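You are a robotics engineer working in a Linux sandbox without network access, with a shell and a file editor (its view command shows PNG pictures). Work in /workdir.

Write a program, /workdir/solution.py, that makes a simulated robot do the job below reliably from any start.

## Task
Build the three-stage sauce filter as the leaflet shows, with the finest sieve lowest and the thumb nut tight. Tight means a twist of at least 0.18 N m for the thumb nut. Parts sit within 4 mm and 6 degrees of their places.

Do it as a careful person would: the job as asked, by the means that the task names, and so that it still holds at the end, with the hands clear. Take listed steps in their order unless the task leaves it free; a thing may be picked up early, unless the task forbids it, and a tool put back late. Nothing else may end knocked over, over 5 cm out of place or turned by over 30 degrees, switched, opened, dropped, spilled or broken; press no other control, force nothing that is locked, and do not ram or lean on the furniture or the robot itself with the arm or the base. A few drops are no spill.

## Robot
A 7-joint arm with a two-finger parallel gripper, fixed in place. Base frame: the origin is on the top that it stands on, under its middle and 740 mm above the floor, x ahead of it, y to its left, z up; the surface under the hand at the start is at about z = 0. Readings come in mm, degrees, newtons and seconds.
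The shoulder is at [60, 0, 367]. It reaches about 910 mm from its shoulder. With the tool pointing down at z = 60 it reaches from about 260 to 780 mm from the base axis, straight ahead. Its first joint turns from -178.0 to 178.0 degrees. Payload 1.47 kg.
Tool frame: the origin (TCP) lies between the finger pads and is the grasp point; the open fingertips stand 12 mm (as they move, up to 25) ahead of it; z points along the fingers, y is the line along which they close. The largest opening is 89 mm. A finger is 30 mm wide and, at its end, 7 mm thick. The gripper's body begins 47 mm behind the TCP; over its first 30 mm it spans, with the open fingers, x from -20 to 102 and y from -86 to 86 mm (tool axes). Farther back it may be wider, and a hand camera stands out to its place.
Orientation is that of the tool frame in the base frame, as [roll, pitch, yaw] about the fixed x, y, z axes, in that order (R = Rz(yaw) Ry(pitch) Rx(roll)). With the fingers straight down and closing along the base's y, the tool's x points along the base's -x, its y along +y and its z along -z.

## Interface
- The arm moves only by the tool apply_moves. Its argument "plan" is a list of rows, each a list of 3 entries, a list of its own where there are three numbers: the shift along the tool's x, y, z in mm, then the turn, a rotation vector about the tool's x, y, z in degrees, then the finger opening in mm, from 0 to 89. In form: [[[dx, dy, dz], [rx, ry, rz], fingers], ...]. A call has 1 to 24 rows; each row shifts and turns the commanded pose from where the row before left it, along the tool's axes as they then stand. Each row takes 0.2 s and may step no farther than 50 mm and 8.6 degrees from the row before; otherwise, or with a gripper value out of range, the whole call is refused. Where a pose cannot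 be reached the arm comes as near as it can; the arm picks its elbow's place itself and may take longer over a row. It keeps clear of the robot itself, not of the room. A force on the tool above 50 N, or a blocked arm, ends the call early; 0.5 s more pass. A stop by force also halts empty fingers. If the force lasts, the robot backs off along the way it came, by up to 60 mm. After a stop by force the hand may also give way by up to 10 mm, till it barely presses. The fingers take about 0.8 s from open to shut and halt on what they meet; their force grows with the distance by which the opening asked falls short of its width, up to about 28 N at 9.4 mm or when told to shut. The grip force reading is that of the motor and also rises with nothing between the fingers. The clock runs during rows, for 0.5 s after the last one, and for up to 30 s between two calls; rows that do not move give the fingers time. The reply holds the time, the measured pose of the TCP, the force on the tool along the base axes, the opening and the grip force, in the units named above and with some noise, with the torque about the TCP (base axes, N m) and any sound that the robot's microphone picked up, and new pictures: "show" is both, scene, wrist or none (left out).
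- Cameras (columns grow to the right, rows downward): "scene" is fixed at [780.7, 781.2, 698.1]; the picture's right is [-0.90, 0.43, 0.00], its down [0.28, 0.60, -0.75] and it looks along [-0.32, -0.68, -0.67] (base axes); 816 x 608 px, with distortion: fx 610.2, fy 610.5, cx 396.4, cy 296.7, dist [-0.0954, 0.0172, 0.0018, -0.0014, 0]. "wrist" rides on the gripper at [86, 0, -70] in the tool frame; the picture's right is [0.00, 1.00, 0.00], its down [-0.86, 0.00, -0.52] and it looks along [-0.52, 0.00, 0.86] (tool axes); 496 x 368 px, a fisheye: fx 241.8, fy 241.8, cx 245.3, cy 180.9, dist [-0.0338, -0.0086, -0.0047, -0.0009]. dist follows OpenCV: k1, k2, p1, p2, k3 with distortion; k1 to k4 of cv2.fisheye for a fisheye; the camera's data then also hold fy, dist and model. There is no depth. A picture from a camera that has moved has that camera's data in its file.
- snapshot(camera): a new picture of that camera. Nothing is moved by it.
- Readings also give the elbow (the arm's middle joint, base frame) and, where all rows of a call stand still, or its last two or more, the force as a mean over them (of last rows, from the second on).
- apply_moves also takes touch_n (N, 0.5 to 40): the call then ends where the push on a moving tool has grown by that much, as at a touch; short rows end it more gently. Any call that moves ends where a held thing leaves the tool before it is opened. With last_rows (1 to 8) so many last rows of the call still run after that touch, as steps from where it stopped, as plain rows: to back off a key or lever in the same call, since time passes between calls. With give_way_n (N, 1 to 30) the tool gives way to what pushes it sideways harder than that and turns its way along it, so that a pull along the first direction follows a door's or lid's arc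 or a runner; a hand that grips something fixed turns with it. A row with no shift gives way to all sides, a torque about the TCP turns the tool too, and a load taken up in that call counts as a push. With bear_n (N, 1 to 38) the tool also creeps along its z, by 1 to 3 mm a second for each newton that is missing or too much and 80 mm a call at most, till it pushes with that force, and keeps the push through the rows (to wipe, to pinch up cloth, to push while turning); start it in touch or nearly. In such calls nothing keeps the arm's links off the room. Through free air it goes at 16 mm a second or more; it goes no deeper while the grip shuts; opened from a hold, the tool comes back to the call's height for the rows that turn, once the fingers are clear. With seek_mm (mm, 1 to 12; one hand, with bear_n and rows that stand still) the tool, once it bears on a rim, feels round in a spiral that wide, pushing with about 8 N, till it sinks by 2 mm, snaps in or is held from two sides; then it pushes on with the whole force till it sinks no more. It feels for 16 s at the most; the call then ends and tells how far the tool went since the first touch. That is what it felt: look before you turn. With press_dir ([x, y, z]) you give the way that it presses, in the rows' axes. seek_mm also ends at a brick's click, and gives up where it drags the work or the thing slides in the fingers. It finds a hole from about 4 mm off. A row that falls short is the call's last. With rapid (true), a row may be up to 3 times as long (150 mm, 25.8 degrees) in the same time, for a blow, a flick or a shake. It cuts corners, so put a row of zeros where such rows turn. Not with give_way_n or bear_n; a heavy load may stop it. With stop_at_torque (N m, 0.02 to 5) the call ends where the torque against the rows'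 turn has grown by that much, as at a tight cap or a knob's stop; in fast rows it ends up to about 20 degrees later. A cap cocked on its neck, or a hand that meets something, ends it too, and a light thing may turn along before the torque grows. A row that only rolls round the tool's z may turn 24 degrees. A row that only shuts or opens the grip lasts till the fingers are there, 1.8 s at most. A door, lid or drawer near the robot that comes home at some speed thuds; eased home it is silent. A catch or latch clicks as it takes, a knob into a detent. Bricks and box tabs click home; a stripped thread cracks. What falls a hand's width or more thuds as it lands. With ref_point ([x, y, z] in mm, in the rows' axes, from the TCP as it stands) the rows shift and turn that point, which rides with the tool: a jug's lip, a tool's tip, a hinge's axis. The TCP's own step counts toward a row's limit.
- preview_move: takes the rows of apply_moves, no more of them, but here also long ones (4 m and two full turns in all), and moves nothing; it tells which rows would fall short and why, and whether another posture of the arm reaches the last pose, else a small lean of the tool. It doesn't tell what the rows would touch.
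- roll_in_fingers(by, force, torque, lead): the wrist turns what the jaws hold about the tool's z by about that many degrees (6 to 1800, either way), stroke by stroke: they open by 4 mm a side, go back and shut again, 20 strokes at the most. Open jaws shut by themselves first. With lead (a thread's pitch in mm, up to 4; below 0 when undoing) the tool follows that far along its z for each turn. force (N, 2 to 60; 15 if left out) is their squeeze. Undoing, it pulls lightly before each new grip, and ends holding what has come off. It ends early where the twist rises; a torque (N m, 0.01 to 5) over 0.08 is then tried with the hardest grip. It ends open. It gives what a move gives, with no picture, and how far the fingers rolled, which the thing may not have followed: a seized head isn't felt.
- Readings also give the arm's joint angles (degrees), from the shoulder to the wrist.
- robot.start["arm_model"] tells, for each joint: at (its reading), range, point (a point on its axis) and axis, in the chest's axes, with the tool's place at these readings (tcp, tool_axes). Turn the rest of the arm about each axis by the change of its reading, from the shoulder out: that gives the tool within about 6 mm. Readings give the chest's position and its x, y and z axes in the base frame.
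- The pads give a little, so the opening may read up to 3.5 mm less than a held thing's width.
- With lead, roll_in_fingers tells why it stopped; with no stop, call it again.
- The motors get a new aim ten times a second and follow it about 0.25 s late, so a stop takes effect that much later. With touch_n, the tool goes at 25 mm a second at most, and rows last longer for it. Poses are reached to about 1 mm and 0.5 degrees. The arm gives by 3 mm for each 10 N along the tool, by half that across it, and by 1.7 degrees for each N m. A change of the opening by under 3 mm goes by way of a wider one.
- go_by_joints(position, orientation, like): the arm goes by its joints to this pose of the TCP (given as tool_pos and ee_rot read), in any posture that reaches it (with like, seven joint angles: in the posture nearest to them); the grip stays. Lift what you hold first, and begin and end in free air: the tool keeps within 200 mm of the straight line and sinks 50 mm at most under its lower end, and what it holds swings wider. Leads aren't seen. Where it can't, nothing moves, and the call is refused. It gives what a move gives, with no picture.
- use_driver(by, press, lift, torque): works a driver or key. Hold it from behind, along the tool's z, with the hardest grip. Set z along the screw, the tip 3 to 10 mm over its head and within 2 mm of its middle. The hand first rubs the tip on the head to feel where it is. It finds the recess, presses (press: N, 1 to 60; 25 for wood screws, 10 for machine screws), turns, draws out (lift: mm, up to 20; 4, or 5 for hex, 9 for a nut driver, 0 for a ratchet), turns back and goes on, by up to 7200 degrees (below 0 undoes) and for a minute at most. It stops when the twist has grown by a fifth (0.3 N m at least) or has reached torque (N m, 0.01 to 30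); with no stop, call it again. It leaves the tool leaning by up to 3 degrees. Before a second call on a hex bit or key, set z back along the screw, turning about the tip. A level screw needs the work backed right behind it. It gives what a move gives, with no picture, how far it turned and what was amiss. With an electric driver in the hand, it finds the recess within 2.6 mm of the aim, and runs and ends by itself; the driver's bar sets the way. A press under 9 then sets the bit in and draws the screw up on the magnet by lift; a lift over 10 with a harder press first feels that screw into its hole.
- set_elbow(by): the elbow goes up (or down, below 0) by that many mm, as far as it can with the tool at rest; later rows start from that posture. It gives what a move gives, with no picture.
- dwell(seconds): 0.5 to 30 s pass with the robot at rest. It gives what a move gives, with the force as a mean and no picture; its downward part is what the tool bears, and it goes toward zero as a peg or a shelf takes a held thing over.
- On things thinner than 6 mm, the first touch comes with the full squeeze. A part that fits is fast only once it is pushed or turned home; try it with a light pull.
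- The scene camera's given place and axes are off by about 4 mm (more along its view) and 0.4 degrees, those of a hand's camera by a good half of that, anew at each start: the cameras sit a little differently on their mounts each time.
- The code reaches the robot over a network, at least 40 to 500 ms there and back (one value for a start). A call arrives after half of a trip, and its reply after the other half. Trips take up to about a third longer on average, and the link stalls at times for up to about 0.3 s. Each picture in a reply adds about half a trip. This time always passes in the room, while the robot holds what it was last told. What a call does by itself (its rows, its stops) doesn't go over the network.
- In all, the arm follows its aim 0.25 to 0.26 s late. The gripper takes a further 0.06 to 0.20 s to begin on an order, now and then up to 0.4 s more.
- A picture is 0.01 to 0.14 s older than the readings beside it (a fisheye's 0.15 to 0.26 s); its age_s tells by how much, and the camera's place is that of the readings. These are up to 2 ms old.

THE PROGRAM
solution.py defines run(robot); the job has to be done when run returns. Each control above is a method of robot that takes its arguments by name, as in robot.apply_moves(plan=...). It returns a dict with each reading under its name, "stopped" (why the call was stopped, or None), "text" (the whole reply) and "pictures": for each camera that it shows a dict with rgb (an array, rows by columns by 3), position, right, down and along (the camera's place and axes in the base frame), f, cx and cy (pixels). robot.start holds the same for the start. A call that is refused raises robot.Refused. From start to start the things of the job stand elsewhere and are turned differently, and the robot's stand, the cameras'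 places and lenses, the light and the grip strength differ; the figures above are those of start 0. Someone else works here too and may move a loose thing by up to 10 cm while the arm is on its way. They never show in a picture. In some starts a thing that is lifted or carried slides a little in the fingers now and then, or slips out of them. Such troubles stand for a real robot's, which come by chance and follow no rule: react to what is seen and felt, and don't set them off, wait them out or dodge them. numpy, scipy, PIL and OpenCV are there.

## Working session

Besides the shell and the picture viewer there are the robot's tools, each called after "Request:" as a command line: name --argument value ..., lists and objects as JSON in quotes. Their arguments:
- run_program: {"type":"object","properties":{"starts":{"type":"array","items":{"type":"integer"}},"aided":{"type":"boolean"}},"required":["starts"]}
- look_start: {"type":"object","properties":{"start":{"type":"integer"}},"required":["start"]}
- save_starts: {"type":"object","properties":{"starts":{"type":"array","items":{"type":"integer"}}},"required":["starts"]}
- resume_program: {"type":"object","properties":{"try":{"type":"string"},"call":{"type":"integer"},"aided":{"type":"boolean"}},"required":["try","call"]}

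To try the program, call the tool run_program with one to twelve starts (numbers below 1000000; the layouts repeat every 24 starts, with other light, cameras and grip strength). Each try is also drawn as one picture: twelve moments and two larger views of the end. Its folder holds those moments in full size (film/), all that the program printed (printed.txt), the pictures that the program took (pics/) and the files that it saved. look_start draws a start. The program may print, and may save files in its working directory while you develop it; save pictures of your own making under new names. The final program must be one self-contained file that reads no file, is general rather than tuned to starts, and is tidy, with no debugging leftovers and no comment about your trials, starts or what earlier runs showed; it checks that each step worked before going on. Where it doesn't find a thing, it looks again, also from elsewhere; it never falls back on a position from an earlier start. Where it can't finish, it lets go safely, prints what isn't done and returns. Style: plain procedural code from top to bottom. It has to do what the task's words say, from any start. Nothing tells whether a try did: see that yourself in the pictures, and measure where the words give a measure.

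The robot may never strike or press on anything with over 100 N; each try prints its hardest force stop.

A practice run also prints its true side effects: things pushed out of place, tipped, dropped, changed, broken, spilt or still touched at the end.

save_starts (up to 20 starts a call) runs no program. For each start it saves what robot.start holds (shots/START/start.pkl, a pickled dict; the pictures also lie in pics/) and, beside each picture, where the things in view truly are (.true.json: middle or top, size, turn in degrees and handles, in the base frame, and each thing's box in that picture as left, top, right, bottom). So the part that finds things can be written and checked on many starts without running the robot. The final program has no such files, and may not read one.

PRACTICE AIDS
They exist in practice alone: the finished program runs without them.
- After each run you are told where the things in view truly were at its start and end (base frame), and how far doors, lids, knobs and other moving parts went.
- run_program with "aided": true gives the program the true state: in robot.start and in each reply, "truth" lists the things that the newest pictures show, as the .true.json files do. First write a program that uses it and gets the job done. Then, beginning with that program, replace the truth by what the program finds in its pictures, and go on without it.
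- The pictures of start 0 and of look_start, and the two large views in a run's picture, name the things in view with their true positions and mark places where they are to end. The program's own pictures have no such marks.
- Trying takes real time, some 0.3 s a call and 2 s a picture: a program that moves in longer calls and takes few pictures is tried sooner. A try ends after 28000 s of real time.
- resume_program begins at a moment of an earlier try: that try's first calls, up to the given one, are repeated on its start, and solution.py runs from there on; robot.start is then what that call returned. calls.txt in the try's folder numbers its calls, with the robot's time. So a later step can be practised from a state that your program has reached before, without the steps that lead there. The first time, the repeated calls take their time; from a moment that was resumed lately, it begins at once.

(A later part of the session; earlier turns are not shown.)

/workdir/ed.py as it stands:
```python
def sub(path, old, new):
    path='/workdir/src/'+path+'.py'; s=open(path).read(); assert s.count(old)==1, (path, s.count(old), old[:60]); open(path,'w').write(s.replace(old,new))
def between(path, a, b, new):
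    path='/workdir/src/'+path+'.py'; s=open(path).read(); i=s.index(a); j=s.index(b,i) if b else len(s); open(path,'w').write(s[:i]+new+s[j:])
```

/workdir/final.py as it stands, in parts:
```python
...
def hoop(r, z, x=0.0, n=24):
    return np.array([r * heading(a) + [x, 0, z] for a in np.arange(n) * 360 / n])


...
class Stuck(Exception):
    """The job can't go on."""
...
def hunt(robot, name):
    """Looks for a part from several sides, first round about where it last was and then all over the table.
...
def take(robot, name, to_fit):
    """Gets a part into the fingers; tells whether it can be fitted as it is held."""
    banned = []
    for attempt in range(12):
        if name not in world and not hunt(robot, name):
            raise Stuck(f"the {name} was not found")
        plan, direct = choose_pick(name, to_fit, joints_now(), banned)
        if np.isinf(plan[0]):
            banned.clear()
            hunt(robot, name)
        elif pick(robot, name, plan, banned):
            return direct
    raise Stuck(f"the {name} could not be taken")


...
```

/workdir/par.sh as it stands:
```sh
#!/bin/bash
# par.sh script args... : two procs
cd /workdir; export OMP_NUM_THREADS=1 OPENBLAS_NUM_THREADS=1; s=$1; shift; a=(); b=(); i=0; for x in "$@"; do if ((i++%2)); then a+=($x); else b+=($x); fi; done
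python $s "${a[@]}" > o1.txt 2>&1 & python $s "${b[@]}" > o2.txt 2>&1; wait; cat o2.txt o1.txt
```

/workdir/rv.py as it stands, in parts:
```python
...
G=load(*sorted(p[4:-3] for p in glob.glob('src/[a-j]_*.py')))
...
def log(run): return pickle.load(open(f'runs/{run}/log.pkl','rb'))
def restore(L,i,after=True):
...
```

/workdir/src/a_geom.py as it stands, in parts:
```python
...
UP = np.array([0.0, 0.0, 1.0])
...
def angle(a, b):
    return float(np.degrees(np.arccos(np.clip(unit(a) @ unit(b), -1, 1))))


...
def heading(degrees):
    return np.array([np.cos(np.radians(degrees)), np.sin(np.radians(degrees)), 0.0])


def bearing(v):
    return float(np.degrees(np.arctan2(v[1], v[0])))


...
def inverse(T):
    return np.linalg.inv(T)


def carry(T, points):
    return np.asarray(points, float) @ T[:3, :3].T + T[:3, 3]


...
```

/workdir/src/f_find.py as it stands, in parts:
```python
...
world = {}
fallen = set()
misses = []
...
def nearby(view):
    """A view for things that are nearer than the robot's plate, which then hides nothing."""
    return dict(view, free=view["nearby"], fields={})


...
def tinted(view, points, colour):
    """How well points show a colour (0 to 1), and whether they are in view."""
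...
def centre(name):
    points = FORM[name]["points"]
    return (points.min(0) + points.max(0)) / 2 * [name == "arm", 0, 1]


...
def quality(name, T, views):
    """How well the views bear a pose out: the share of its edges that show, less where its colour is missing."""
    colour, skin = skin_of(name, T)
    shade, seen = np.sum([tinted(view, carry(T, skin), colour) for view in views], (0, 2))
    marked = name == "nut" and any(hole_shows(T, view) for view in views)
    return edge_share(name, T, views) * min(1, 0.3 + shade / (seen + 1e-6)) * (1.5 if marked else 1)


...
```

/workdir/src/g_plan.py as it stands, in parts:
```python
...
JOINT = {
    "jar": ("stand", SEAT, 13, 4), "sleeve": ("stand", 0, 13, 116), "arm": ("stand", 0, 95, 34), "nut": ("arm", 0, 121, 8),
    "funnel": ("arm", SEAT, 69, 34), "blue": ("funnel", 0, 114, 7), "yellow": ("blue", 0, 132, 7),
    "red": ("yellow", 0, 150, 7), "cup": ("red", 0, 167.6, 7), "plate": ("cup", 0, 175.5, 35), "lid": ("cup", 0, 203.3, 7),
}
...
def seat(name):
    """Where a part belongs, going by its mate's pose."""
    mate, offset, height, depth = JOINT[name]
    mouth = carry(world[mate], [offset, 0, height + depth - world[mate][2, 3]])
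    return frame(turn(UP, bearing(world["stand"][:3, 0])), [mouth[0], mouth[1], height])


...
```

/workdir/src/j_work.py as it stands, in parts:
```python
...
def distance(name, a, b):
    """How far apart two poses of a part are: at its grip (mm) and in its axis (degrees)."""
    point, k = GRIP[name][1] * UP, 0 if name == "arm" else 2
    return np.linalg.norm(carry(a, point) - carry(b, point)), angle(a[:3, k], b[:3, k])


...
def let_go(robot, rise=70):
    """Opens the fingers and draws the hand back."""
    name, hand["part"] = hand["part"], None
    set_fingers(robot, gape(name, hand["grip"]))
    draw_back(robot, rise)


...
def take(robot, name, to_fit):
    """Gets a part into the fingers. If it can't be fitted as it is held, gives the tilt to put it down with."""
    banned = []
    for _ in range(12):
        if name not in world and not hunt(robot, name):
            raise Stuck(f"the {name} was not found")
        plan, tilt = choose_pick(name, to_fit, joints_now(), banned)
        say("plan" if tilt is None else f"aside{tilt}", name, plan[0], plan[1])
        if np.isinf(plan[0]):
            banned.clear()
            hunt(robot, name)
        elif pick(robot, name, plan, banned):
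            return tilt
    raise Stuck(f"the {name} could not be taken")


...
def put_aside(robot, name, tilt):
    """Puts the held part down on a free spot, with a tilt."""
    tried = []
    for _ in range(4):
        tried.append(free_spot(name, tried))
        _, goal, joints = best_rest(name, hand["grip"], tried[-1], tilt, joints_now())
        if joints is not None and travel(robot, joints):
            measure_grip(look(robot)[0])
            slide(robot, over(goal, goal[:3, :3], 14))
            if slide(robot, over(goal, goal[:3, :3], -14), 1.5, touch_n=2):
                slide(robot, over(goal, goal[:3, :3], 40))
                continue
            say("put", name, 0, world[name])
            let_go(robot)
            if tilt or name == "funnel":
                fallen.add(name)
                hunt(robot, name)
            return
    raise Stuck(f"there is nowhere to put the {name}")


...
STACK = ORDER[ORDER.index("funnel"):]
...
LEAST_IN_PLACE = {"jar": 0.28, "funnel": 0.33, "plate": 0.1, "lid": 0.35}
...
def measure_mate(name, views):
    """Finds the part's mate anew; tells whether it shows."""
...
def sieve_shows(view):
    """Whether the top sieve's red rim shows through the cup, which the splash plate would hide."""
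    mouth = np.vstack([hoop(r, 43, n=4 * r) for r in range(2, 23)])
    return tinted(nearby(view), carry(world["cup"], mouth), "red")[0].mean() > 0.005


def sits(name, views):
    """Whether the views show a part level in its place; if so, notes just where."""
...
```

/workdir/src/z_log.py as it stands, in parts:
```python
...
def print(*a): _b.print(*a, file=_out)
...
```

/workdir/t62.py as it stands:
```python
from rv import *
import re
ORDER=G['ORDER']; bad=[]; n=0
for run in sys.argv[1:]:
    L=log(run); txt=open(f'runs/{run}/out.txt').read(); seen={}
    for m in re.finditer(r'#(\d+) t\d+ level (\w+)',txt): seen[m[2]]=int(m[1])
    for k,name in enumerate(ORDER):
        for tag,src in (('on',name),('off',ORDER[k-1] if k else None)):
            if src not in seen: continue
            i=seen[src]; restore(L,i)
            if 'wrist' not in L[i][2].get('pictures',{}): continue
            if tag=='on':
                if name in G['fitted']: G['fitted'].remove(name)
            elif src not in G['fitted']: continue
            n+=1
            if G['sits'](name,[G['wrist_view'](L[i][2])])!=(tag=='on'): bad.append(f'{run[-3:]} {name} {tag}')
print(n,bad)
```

View /workdir/my/rv.png

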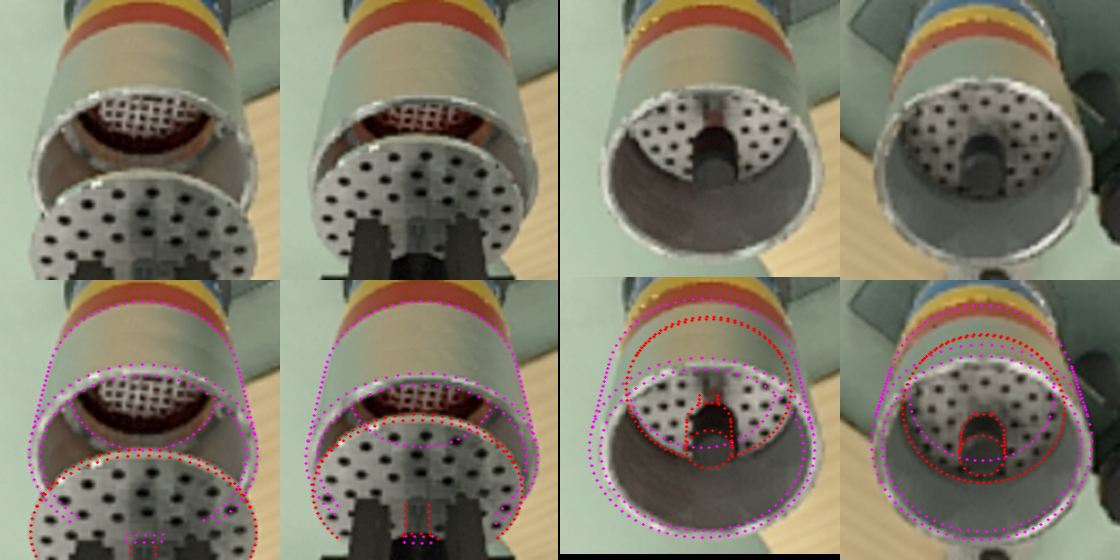

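```bash
cd /workdir && cat > t64.py <<'E'
from rv import *
import re
def red(view):
    cup=G['world']['cup']; eye=G['carry'](G['inverse'](cup),view['T'][:3,3])
    mouth=np.vstack([G['hoop'](r,43,n=4*r) for r in range(7,23)])
    mouth=mouth[abs(mouth@G['heading'](bearing(eye)+90))>6]
    return G['tinted'](G['nearby'](view),G['carry'](cup,mouth),'red')[0].mean()
out={'on':[],'off':[],'dist':[],'jar':[]}
for run in sys.argv[1:]:
    L=log(run); txt=open(f'runs/{run}/out.txt').read(); seen={}
    for m in re.finditer(r'#(\d+) t\d+ level (\w+)',txt): seen.setdefault(m[2],[]).append(int(m[1]))
    for tag,src in (('on','plate'),('off','cup'),('jar','jar')):
        if src not in seen: continue
        i=seen[src][0 if '168' in run else -1]; restore(L,i); v=[G['wrist_view'](L[i][2])]
        if tag=='jar':
            out['jar'].append(G['distance']('jar',G['world']['jar'],G['seat']('jar'))[0]); continue
        G['measure_mate']('plate',v); out[tag].append(red(v[0]))
        if tag=='on': out['dist'].append(G['distance']('plate',G['locate']('plate',G['seat']('plate'),v)[1],G['seat']('plate'))[0])
for k,v in out.items(): print(k,np.round(np.sort(v),3 if k[0]=='o' else 1).tolist())
E
./par.sh t64.py $(ls runs | grep -E '^0(17|18|19|20|21)_')
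```

```text
on [0.0, 0.0, 0.0, 0.0, 0.0, 0.0, 0.0, 0.0, 0.0, 0.0, 0.0, 0.0, 0.0, 0.0, 0.0, 0.0, 0.0, 0.0, 0.0, 0.0, 0.0, 0.0, 0.0, 0.0, 0.0, 0.003]
off [0.006, 0.006, 0.006, 0.008, 0.008, 0.01, 0.011, 0.012, 0.015, 0.015, 0.036, 0.036, 0.041, 0.044, 0.045, 0.046, 0.046, 0.046, 0.056, 0.062, 0.065, 0.066, 0.075, 0.076, 0.077, 0.083, 0.088]
dist [0.2, 0.2, 0.3, 0.3, 0.5, 0.5, 0.5, 0.6, 0.6, 0.7, 0.7, 0.9, 1.0, 1.0, 1.1, 1.2, 1.2, 1.3, 1.4, 1.7, 1.8, 2.4, 2.4, 2.5, 2.8, 3.4]
jar [0.3, 0.5, 0.5, 0.6, 0.6, 0.6, 0.7, 0.7, 0.7, 0.7, 0.8, 0.8, 0.8, 0.8, 0.9, 0.9, 0.9, 0.9, 1.0, 1.0, 1.0, 1.0, 1.1, 1.4, 1.4, 1.5, 1.7, 1.8, 1.9]
on [0.0, 0.0, 0.0, 0.0, 0.0, 0.0, 0.0, 0.0, 0.0, 0.0, 0.0, 0.0, 0.0, 0.0, 0.0, 0.0, 0.0, 0.0, 0.0, 0.0, 0.0, 0.0, 0.0, 0.0, 0.0, 0.0, 0.0]
off [0.0, 0.0, 0.008, 0.01, 0.011, 0.015, 0.017, 0.022, 0.037, 0.037, 0.038, 0.042, 0.044, 0.045, 0.048, 0.049, 0.05, 0.051, 0.059, 0.061, 0.061, 0.062, 0.062, 0.069, 0.07, 0.075, 0.077, 0.087]
dist [0.2, 0.5, 0.6, 0.6, 0.6, 0.9, 0.9, 1.1, 1.3, 1.3, 1.4, 1.4, 1.4, 1.6, 1.7, 1.8, 1.8, 1.8, 1.9, 2.0, 2.0, 2.0, 2.4, 2.5, 2.6, 2.7, 2.7]
jar [0.3, 0.3, 0.4, 0.4, 0.5, 0.6, 0.6, 0.7, 0.9, 1.0, 1.0, 1.0, 1.0, 1.0, 1.0, 1.0, 1.1, 1.1, 1.2, 1.2, 1.3, 1.3, 1.7, 1.8, 1.8, 1.9, 2.0, 2.1, 2.4]
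```

```bash
cd /workdir && python - <<'E'
from ed import *
between('j_work','def sieve_shows(view):','def sits(name, views):','''def sieve_shows(view):
    """Whether the top sieve's red rim shows in the cup, where the splash plate would hide it. The middle is left out,
    for the plate's stem may mirror red."""
    mouth = np.vstack([hoop(r, 43, n=4 * r) for r in range(7, 23)])
    across = heading(bearing(carry(inverse(world["cup"]), view["T"][:3, 3])) + 90)
    return tinted(nearby(view), carry(world["cup"], mouth[abs(mouth @ across) > 6]), "red")[0].mean() > 0.005


''')
E
sed -n '/^def sieve_shows/,/^def perched/p' src/j_work.py; cat ed.py; for r in runs/0{13,14,15,16,17,18,19,20,21}_*; do n=$(grep -c "plan .* inf" $r/out.txt 2>/dev/null); if [ "${n:-0}" -gt 0 ]; then echo "$r inf=$n $(grep -c 'filter is built' $r/out.txt)"; fi; done | sed 's/runs\///' | paste -sd'|'
```

```text
def sieve_shows(view):
    """Whether the top sieve's red rim shows in the cup, where the splash plate would hide it. The middle is left out,
    for the plate's stem may mirror red."""
    mouth = np.vstack([hoop(r, 43, n=4 * r) for r in range(7, 23)])
    across = heading(bearing(carry(inverse(world["cup"]), view["T"][:3, 3])) + 90)
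    return tinted(nearby(view), carry(world["cup"], mouth[abs(mouth @ across) > 6]), "red")[0].mean() > 0.005


def sits(name, views):
    """Whether the views show a part level in its place; if so, notes just where."""
    q, level = locate(name, seat(name), views)
    hidden = screened(name, level, views)
    free = fit(FORM[name], level, hidden, [3, 3, 3, 3, 3, 3], (4, 2.5, 1.5, 1.0, 0.7))
    say("level", name, q, inverse(seat(name)) @ level)
    say("free", name, quality(name, free, hidden), inverse(seat(name)) @ free)
    askew = abs(free[2, 3] - level[2, 3]) > 4 or angle(free[:3, 2], UP) > 5
    amiss = any(map(sieve_shows, views)) if name == "plate" else askew and quality(name, free, hidden) > q + 0.06
    if amiss or q < LEAST_IN_PLACE.get(name, 0.24):
        return False
    world[name] = level
    measured = (name == "plate" or JOINT[name][0] not in STACK) and measure_mate(name, views)
    return distance(name, level, seat(name))[0] < (4 if measured and name in ("jar", "plate") else 12)


def perched(name, views):
def sub(path, old, new):
    path='/workdir/src/'+path+'.py'; s=open(path).read(); assert s.count(old)==1, (path, s.count(old), old[:60]); open(path,'w').write(s.replace(old,new))
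def between(path, a, b, new):
    path='/workdir/src/'+path+'.py'; s=open(path).read(); i=s.index(a); j=s.index(b,i) if b else len(s); open(path,'w').write(s[:i]+new+s[j:])
013_start32 inf=1 0|014_start68 inf=1 1|016_start100 inf=3 1|016_start99 inf=3 0|018_start136 inf=1 0|018_start137 inf=10 0|018_start143 inf=10 0|019_start139 inf=12 0|019_start149 inf=12 0|020_start160 inf=8 0|020_start162 inf=1 1|020_start163 inf=12 0|021_start168 inf=11 0
```

```bash
cd /workdir && python - <<'E'
from ed import *
sub('j_work','''    askew = abs(free[2, 3] - level[2, 3]) > 4 or angle(free[:3, 2], UP) > 5
    amiss = any(map(sieve_shows, views)) if name == "plate" else askew and quality(name, free, hidden) > q + 0.06
    if amiss or q < LEAST_IN_PLACE.get(name, 0.24):
        return False
    world[name] = level
    measured = (name == "plate" or JOINT[name][0] not in STACK) and measure_mate(name, views)
    return distance(name, level, seat(name))[0] < (4 if measured and name in ("jar", "plate") else 12)
''','''    askew = name != "plate" and (abs(free[2, 3] - level[2, 3]) > 4 or angle(free[:3, 2], UP) > 5)
    if q < LEAST_IN_PLACE.get(name, 0.24) or askew and quality(name, free, hidden) > q + 0.06:
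        return False
    world[name] = level
    measured = (name == "plate" or JOINT[name][0] not in STACK) and measure_mate(name, views)
    off = distance(name, level, seat(name))[0]
    if name == "plate" and name in fallen:
        return off < 4 and not any(map(sieve_shows, views))
    return off < (4 if measured and name == "jar" else 12)
''')
sub('j_work','''                let_go(robot)
                done = True
''','''                let_go(robot)
                fallen.discard(name)
                done = True
''')
sub('j_work','''    for _ in range(12):
        if name not in world and not hunt(robot, name):
            raise Stuck(f"the {name} was not found")
''','''    for attempt in range(12):
        if name not in world and not hunt(robot, name):
            raise Stuck(f"the {name} was not found within reach")
''')
sub('j_work','''            banned.clear()
            hunt(robot, name)
''','''            if attempt > 2 and not banned:
                misses.append(carry(world[name], centre(name)))
            banned.clear()
            hunt(robot, name)
''')
E
sed -i "s/            n+=1/            n+=1; G['fallen'].discard(name) if tag=='on' else G['fallen'].add(name)/; s/seen\[m\[2\]\]=int(m\[1\])/seen[m[2]]=seen.get(m[2],int(m[1])) if '168' in run else int(m[1])/" t62.py; ./par.sh t62.py $(ls runs | grep -E '^0(17|18|19|20|21)_'); cat mkfinal.py
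```

```text
572 []
599 ['158 lid on']
import glob,re
head='''"""Builds the three-stage sauce filter.

The parts are found by fitting their shapes to the edges in the pictures. Each is then taken, measured again in the
fingers, lowered into its mate till it touches, let go and looked at. The thumb nut is turned till its twist is reached.
"""
'''
s=head+''.join(open(f).read() for f in sorted(glob.glob('/workdir/src/[a-j]_*.py')))
s=re.sub(r'(?m)^ *say\(.*\n','',s)
open('/workdir/final.py','w').write(s)
compile(s,'final.py','exec')
print(s.count('\n'),'lines; longest',max(map(len,s.splitlines())))
```

```bash
cd /workdir && python mkfinal.py && cat > chk.py <<'E'
import ast,collections,builtins
src=open('final.py').read(); t=ast.parse(src)
loads=collections.Counter(n.id for n in ast.walk(t) if isinstance(n,ast.Name) and isinstance(n.ctx,ast.Load))
top=set()
for n in t.body:
    if isinstance(n,(ast.FunctionDef,ast.ClassDef)): top.add(n.name)
    elif isinstance(n,ast.Assign): top|={x.id for y in n.targets for x in ast.walk(y) if isinstance(x,ast.Name)}
    elif isinstance(n,(ast.Import,ast.ImportFrom)): top|={(a.asname or a.name).split('.')[0] for a in n.names}
print('unused globals',[n for n in top if not loads[n]])
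for f in t.body:
    if isinstance(f,ast.FunctionDef):
        st={n.id for n in ast.walk(f) if isinstance(n,ast.Name) and isinstance(n.ctx,ast.Store)}|{a.arg for n in ast.walk(f) if isinstance(n,ast.arguments) for a in n.args+([n.kwarg] if n.kwarg else [])+([n.vararg] if n.vararg else [])}|{n.name for n in ast.walk(f) if isinstance(n,ast.ExceptHandler) and n.name}
        ld={n.id for n in ast.walk(f) if isinstance(n,ast.Name) and isinstance(n.ctx,ast.Load)}
        if st-ld-{'_'}: print('unused in',f.name,st-ld-{'_'})
        if ld-st-top-set(dir(builtins)): print('undefined in',f.name,ld-st-top-set(dir(builtins)))
        if st&top: print('shadows in',f.name,st&top,end='; ')
E
python chk.py; echo; cat > t65.py <<'E'
from rv import *
for run in sys.argv[1:]:
    L=log(run); R=[e[2] for e in L if e[0]=='roll_in_fingers']
    print(run[-3:],[r['fingers rolled'] for r in R],R[-1]['stopped'])
print(R[-1]['text'][:700])
E
python t65.py $(ls runs | grep 021_)
```

```text
1966 lines; longest 129
unused globals ['run']
shadows in strain {'room'}; shadows in matches {'width'}; shadows in fit {'middle', 'width'}; shadows in calibrate {'width'}; shadows in wrist_view {'tool'}; shadows in spots {'centre'}; shadows in learn_table {'centre'}; shadows in sweep {'pick'}; shadows in screened {'centre'}; shadows in cramped {'distance'}; shadows in best_pick {'tool'}; shadows in survey {'centre'}; 
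165 [960.0, 900.0, 184.0] the twist at the wrist rose to the torque asked for
166 [990.0, 900.0, 135.0] the twist at the wrist rose to the torque asked for
167 [990.0, 930.0, 110.0] the twist at the wrist rose to the torque asked for
168 [1080.0, 900.0, 63.0] the twist at the wrist rose to the torque asked for
169 [1070.0, 900.0, 63.0] the twist at the wrist rose to the torque asked for
170 [1000.0, 900.0, 134.0] the twist at the wrist rose to the torque asked for
171 [960.0, 900.0, 184.0] the twist at the wrist rose to the torque asked for
172 [1010.0, 900.0, 135.0] the twist at the wrist rose to the torque asked for
173 [1020.0, 900.0, 111.0] the twist at the wrist rose to the torque asked for
174 [1070.0, 900.0, 86.0] the twist at the wrist rose to the torque asked for
175 [1030.0, 900.0, 110.0] the twist at the wrist rose to the torque asked for
176 [1070.0, 900.0, 64.0] the twist at the wrist rose to the torque asked for
time_s: 583.9
tool_pos: [522.5, 196.3, 152.6]
ee_rot: [180.0, -0.5, -81.3]
contact_force: [-0.4, -0.2, 0.7]
mean force: [0.15, 0.11, 0.01]
moment: [0.01, -0.01, 0.01]
opening: 49.9
gripper_force: 0.1
joint angles: [50.3, 23.8, -27.8, 120.4, 16.5, 39.6, 92.9]
elbow: [178.7, 108.4, 615.0]
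chest position: [-0.1, -0.1, 367.0]
chest axes: [[1.0, 0.0, 0.0], [0.0, 1.0, 0.0], [0.0, 0.0, 1.0]]
fingers rolled: 64.0
strokes: 3
stopped: the twist at the wrist rose to the torque asked for
```

```bash
cd /workdir && cat src/a_geom.py src/b_kin.py src/c_shapes.py
```

```text
from functools import lru_cache

import numpy as np
import cv2
from scipy.spatial.transform import Rotation

UP = np.array([0.0, 0.0, 1.0])
DOWNWARD = np.diag([1.0, -1.0, -1.0])


# ---------------------------------------------------------------- geometry

def unit(v):
    v = np.asarray(v, float)
    return v / (np.linalg.norm(v, axis=-1, keepdims=True) + 1e-12)


def turn(axis, degrees):
    """Rotation matrix for a turn about an axis."""
    return cv2.Rodrigues(unit(axis) * np.radians(degrees))[0]


def rotvec(R):
    """Rotation vector of a matrix, in degrees."""
    return Rotation.from_matrix(R).as_rotvec(degrees=True)


def angle(a, b):
    return float(np.degrees(np.arccos(np.clip(unit(a) @ unit(b), -1, 1))))


def swing(a, b):
    """The shortest rotation that takes direction a to direction b."""
    axis = np.cross(a, b)
    if np.linalg.norm(axis) < 1e-9:
        axis = np.cross(a, [0.31, 0.83, 0.46])
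    return turn(axis, angle(a, b))


def heading(degrees):
    return np.array([np.cos(np.radians(degrees)), np.sin(np.radians(degrees)), 0.0])


def bearing(v):
    return float(np.degrees(np.arctan2(v[1], v[0])))


def frame(R=np.eye(3), p=(0, 0, 0)):
    T = np.eye(4)
    T[:3, :3] = R
    T[:3, 3] = p
    return T


def inverse(T):
    return np.linalg.inv(T)


def carry(T, points):
    return np.asarray(points, float) @ T[:3, :3].T + T[:3, 3]


def shifted(T, v):
    return frame(T[:3, :3], T[:3, 3] + v)


# ---------------------------------------------------------------- the arm's kinematics

UPPER_ARM = np.array([52.5, 0.0, 293.0])
FOREARM = np.array([-77.5, 0.0, 342.5])
WRIST = np.array([-76.0, 0.0, 246.8])
FLANGE = np.diag([-1.0, -1.0, 1.0])
arm = {}


def learn_arm(start):
    model = start["arm_model"]
    arm["shoulder"] = np.array(start["chest position"]) + model["point"][1]
    arm["range"] = np.array(model["range"])


def about_y(q):
    c, s, o = np.cos(q), np.sin(q), np.zeros_like(q)
    return np.stack([c, o, s, o, o + 1, o, -s, o, c], -1).reshape(*np.shape(q), 3, 3)


def about_z(q):
    c, s, o = np.cos(q), np.sin(q), np.zeros_like(q)
    return np.stack([c, -s, o, s, c, o, o, o, o + 1], -1).reshape(*np.shape(q), 3, 3)


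def forward(joints):
    """Tool poses and points along the arm for rows of joint angles."""
    q = np.radians(np.atleast_2d(joints)).T
    R3 = about_z(q[0]) @ about_y(q[1]) @ about_z(q[2])
    R4 = R3 @ about_y(q[3])
    R6 = R4 @ about_z(q[4]) @ about_y(q[5])
    elbow = arm["shoulder"] + R3 @ UPPER_ARM
    wrist = elbow + R4 @ FOREARM
    T = np.tile(np.eye(4), (q.shape[1], 1, 1))
    T[:, :3, :3] = R6 @ about_z(q[6]) @ FLANGE
    T[:, :3, 3] = wrist + R6 @ WRIST
    back = R4[:, :, 2]
    links = [elbow, wrist - 280 * back, wrist - 210 * back, wrist - 140 * back, wrist - 70 * back, wrist,
             wrist + R6 @ [-76.0, 0, 0], wrist + R6 @ [-76.0, 0, 60]]
    return T, np.stack(links, 1)


def postures(T, rolls=np.arange(-172.0, 173.0, 4.0)):
    """All joint angles that give a tool pose, one family for each angle of the last joint."""
    q7 = np.radians(np.tile(rolls, 2))
    R6 = T[:3, :3] @ FLANGE @ about_z(-q7)
    d = T[:3, 3] - R6 @ WRIST - arm["shoulder"]
    l1, l2 = np.linalg.norm(UPPER_ARM), np.linalg.norm(FOREARM)
    a1, a2 = np.arctan2(UPPER_ARM[0], UPPER_ARM[2]), np.arctan2(FOREARM[0], FOREARM[2])
    bend = ((d * d).sum(1) - l1 * l1 - l2 * l2) / (2 * l1 * l2)
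    q4 = a1 - a2 + np.arccos(np.clip(bend, -1, 1))
    a, b = l1 * np.sin(a1 - q4) + FOREARM[0], l1 * np.cos(a1 - q4) + FOREARM[2]
    d6 = np.einsum("nji,nj->ni", R6, d)
    sine = -d6[:, 1] / a
    q5 = np.arcsin(np.clip(sine, -1, 1))
    q5[len(rolls):] = np.pi - q5[len(rolls):]
    q6 = np.arctan2(a * np.cos(q5), b) - np.arctan2(d6[:, 0], d6[:, 2])
    R3 = R6 @ about_y(-q6) @ about_z(-q5) @ about_y(-q4)
    q1 = np.arctan2(R3[:, 1, 2], R3[:, 0, 2])
    q2 = np.arccos(np.clip(R3[:, 2, 2], -1, 1))
    q3 = np.arctan2(R3[:, 2, 1], -R3[:, 2, 0])
    q = np.stack([q1, q2, q3, q4, q5, q6, q7], 1)[(abs(bend) < 1) & (abs(sine) < 1)]
    q = np.vstack([q, q * [1, -1, 1, 1, 1, 1, 1] + [np.pi, 0, np.pi, 0, 0, 0, 0]])
    q = (np.degrees(q) + 180) % 360 - 180
    return q[((q > arm["range"][:, 0] + 3) & (q < arm["range"][:, 1] - 3)).all(1) & (q[:, 3] < 173)]


def strain(q):
    """How awkward postures are: twisted links, joints near their ends, a stretched or folded elbow or wrist."""
    room = np.minimum(q - arm["range"][:, 0], arm["range"][:, 1] - q)
    twisted = (q[:, 0] / 110) ** 4 + (q[:, 2] / 70) ** 2 + (q[:, 4] / 70) ** 2
    bent = np.maximum(0, [(58 - q[:, 3]) / 14, (q[:, 3] - 162) / 5, (abs(q[:, 4]) - 90) / 12, (-25 - q[:, 5]) / 15]) ** 2
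    return twisted + (np.maximum(0, 1 - room / 25) ** 2).sum(1) * 4 + bent.sum(0)


# ---------------------------------------------------------------- shapes

def lathe(profile, x=0.0, rings=None):
    """A solid of revolution about z from a closed (radius, height) outline; rings picks the corners that show."""
    profile = np.array(profile, float)
    r, z = profile.T
    spans = {(z[r >= radius].min(), z[r >= radius].max()): radius for radius in np.unique(r)}
    return {"profile": profile, "at": np.array([x, 0.0, 0.0]), "rings": range(len(profile)) if rings is None else rings,
            "drums": [(radius, *span) for span, radius in spans.items()]}


def block(x0, x1, y0, y1, z0, z1):
    return np.array([[x0, y0, z0], [x1, y1, z1]], float)


def corners(box):
    return np.array([[box[i, 0], box[j, 1], box[k, 2]] for i in (0, 1) for j in (0, 1) for k in (0, 1)])


def box_lines(box):
    c = corners(box)
    return [(c[i], c[i | bit]) for i in range(8) for bit in (1, 2, 4) if not i & bit]


def loop(*points):
    return list(zip(points, points[1:] + points[:1]))


def shape(lathes=(), blocks=(), lines=(), step=2.5, clear=False):
    """A thing's solids, with points and tangents along the edges that a camera may see."""
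    points, tangents = [], []
    for solid in lathes:
        for r, z in solid["profile"][list(solid["rings"])]:
            a = np.linspace(0, 2 * np.pi, int(2 * np.pi * r / step), endpoint=False)
            points.append(np.stack([r * np.cos(a), r * np.sin(a), z + 0 * a], 1) + solid["at"])
            tangents.append(np.stack([-np.sin(a), np.cos(a), 0 * a], 1))
    for a, b in lines:
        a, b = np.array(a, float), np.array(b, float)
        n = max(1, int(np.linalg.norm(b - a) / step))
        points.append(a + (np.arange(n)[:, None] + 0.5) / n * (b - a))
        tangents.append(np.tile(unit(b - a), (n, 1)))
    return {"lathes": lathes, "blocks": blocks, "points": np.vstack(points), "tangents": np.vstack(tangents),
            "step": step, "clear": clear}


def hits(form, origins, rays):
    """How far each ray goes till it meets the shape (in the shape's axes); inf where it misses."""
    first = np.full(len(rays), np.inf)
    with np.errstate(divide="ignore", invalid="ignore"):
        for box in form["blocks"]:
            a, b = (box[0] - origins) / rays, (box[1] - origins) / rays
            enter, leave = np.minimum(a, b).max(1), np.maximum(a, b).min(1)
            first = np.where((enter < leave) & (leave > 0), np.minimum(first, np.maximum(enter, 0)), first)
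        for solid in form["lathes"]:
            o = np.broadcast_to(origins - solid["at"], rays.shape)
            r0, z0 = solid["profile"].T
            r1, z1 = np.roll(solid["profile"], -1, 0).T
            dd = (rays[:, :2] ** 2).sum(1)[:, None]
            od = (o[:, :2] * rays[:, :2]).sum(1)[:, None]
            oo = (o[:, :2] ** 2).sum(1)[:, None]
            flat = z0 == z1
            t = (z0[flat] - o[:, 2:]) / rays[:, 2:]
            r = np.sqrt(np.maximum(oo + 2 * od * t + dd * t * t, 0))
            met = (t > 0) & ((r - r0[flat]) * (r - r1[flat]) <= 0)
            first = np.minimum(first, np.where(met, t, np.inf).min(1, initial=np.inf))
            r0, r1, z0, z1 = r0[~flat], r1[~flat], z0[~flat], z1[~flat]
            slope = (r1 - r0) / (z1 - z0)
            ro, rd = r0 + slope * (o[:, 2:] - z0), slope * rays[:, 2:]
            a, b = dd - rd * rd, od - ro * rd
            root = np.sqrt(b * b - a * (oo - ro * ro))
            for t in ((-b - root) / a, (-b + root) / a):
                z = o[:, 2:] + t * rays[:, 2:]
                first = np.minimum(first, np.where((t > 0) & ((z - z0) * (z - z1) <= 0), t, np.inf).min(1))
    return first


def contour(form, eye):
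    """Edge points and tangents of a shape that are seen from a place, both in the shape's axes."""
    points, tangents = [form["points"]], [form["tangents"]]
    for solid in form["lathes"]:
        e = eye - solid["at"]
        outline = solid["profile"]
        for (r0, z0), (r1, z1) in zip(outline, np.roll(outline, -1, 0)):
            n = int(np.hypot(r1 - r0, z1 - z0) / form["step"])
            if z1 <= z0 or n == 0:
                continue
            c = (r0 + (r1 - r0) / (z1 - z0) * (e[2] - z0)) / (np.hypot(e[0], e[1]) + 1e-9)
            for side in (-1, 1) if abs(c) < 1 else ():
                a = np.arctan2(e[1], e[0]) + side * np.arccos(c)
                p0, p1 = np.array([r0 * np.cos(a), r0 * np.sin(a), z0]), np.array([r1 * np.cos(a), r1 * np.sin(a), z1])
                points.append(p0 + (np.arange(n)[:, None] + 0.5) / n * (p1 - p0) + solid["at"])
                tangents.append(np.tile(unit(p1 - p0), (n, 1)))
    points, tangents = np.vstack(points), np.vstack(tangents)
    if form["clear"]:
        return points, tangents
    rays = unit(eye - points)
    seen = np.isinf(hits(form, points + 0.3 * rays, rays))
    return points[seen], tangents[seen]
```

```bash
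cd /workdir && python mkfinal.py && cp final.py solution.py && python -c "import solution" && grep -nE "say\(|pickle|open\(|truth|TODO|debug" solution.py; head -12 solution.py; cp -r src src_bak7
```

```text
1966 lines; longest 129
"""Builds the three-stage sauce filter.

The parts are found by fitting their shapes to the edges in the pictures. Each is then taken, measured again in the
fingers, lowered into its mate till it touches, let go and looked at. The thumb nut is turned till its twist is reached.
"""
from functools import lru_cache

import numpy as np
import cv2
from scipy.spatial.transform import Rotation

UP = np.array([0.0, 0.0, 1.0])
```

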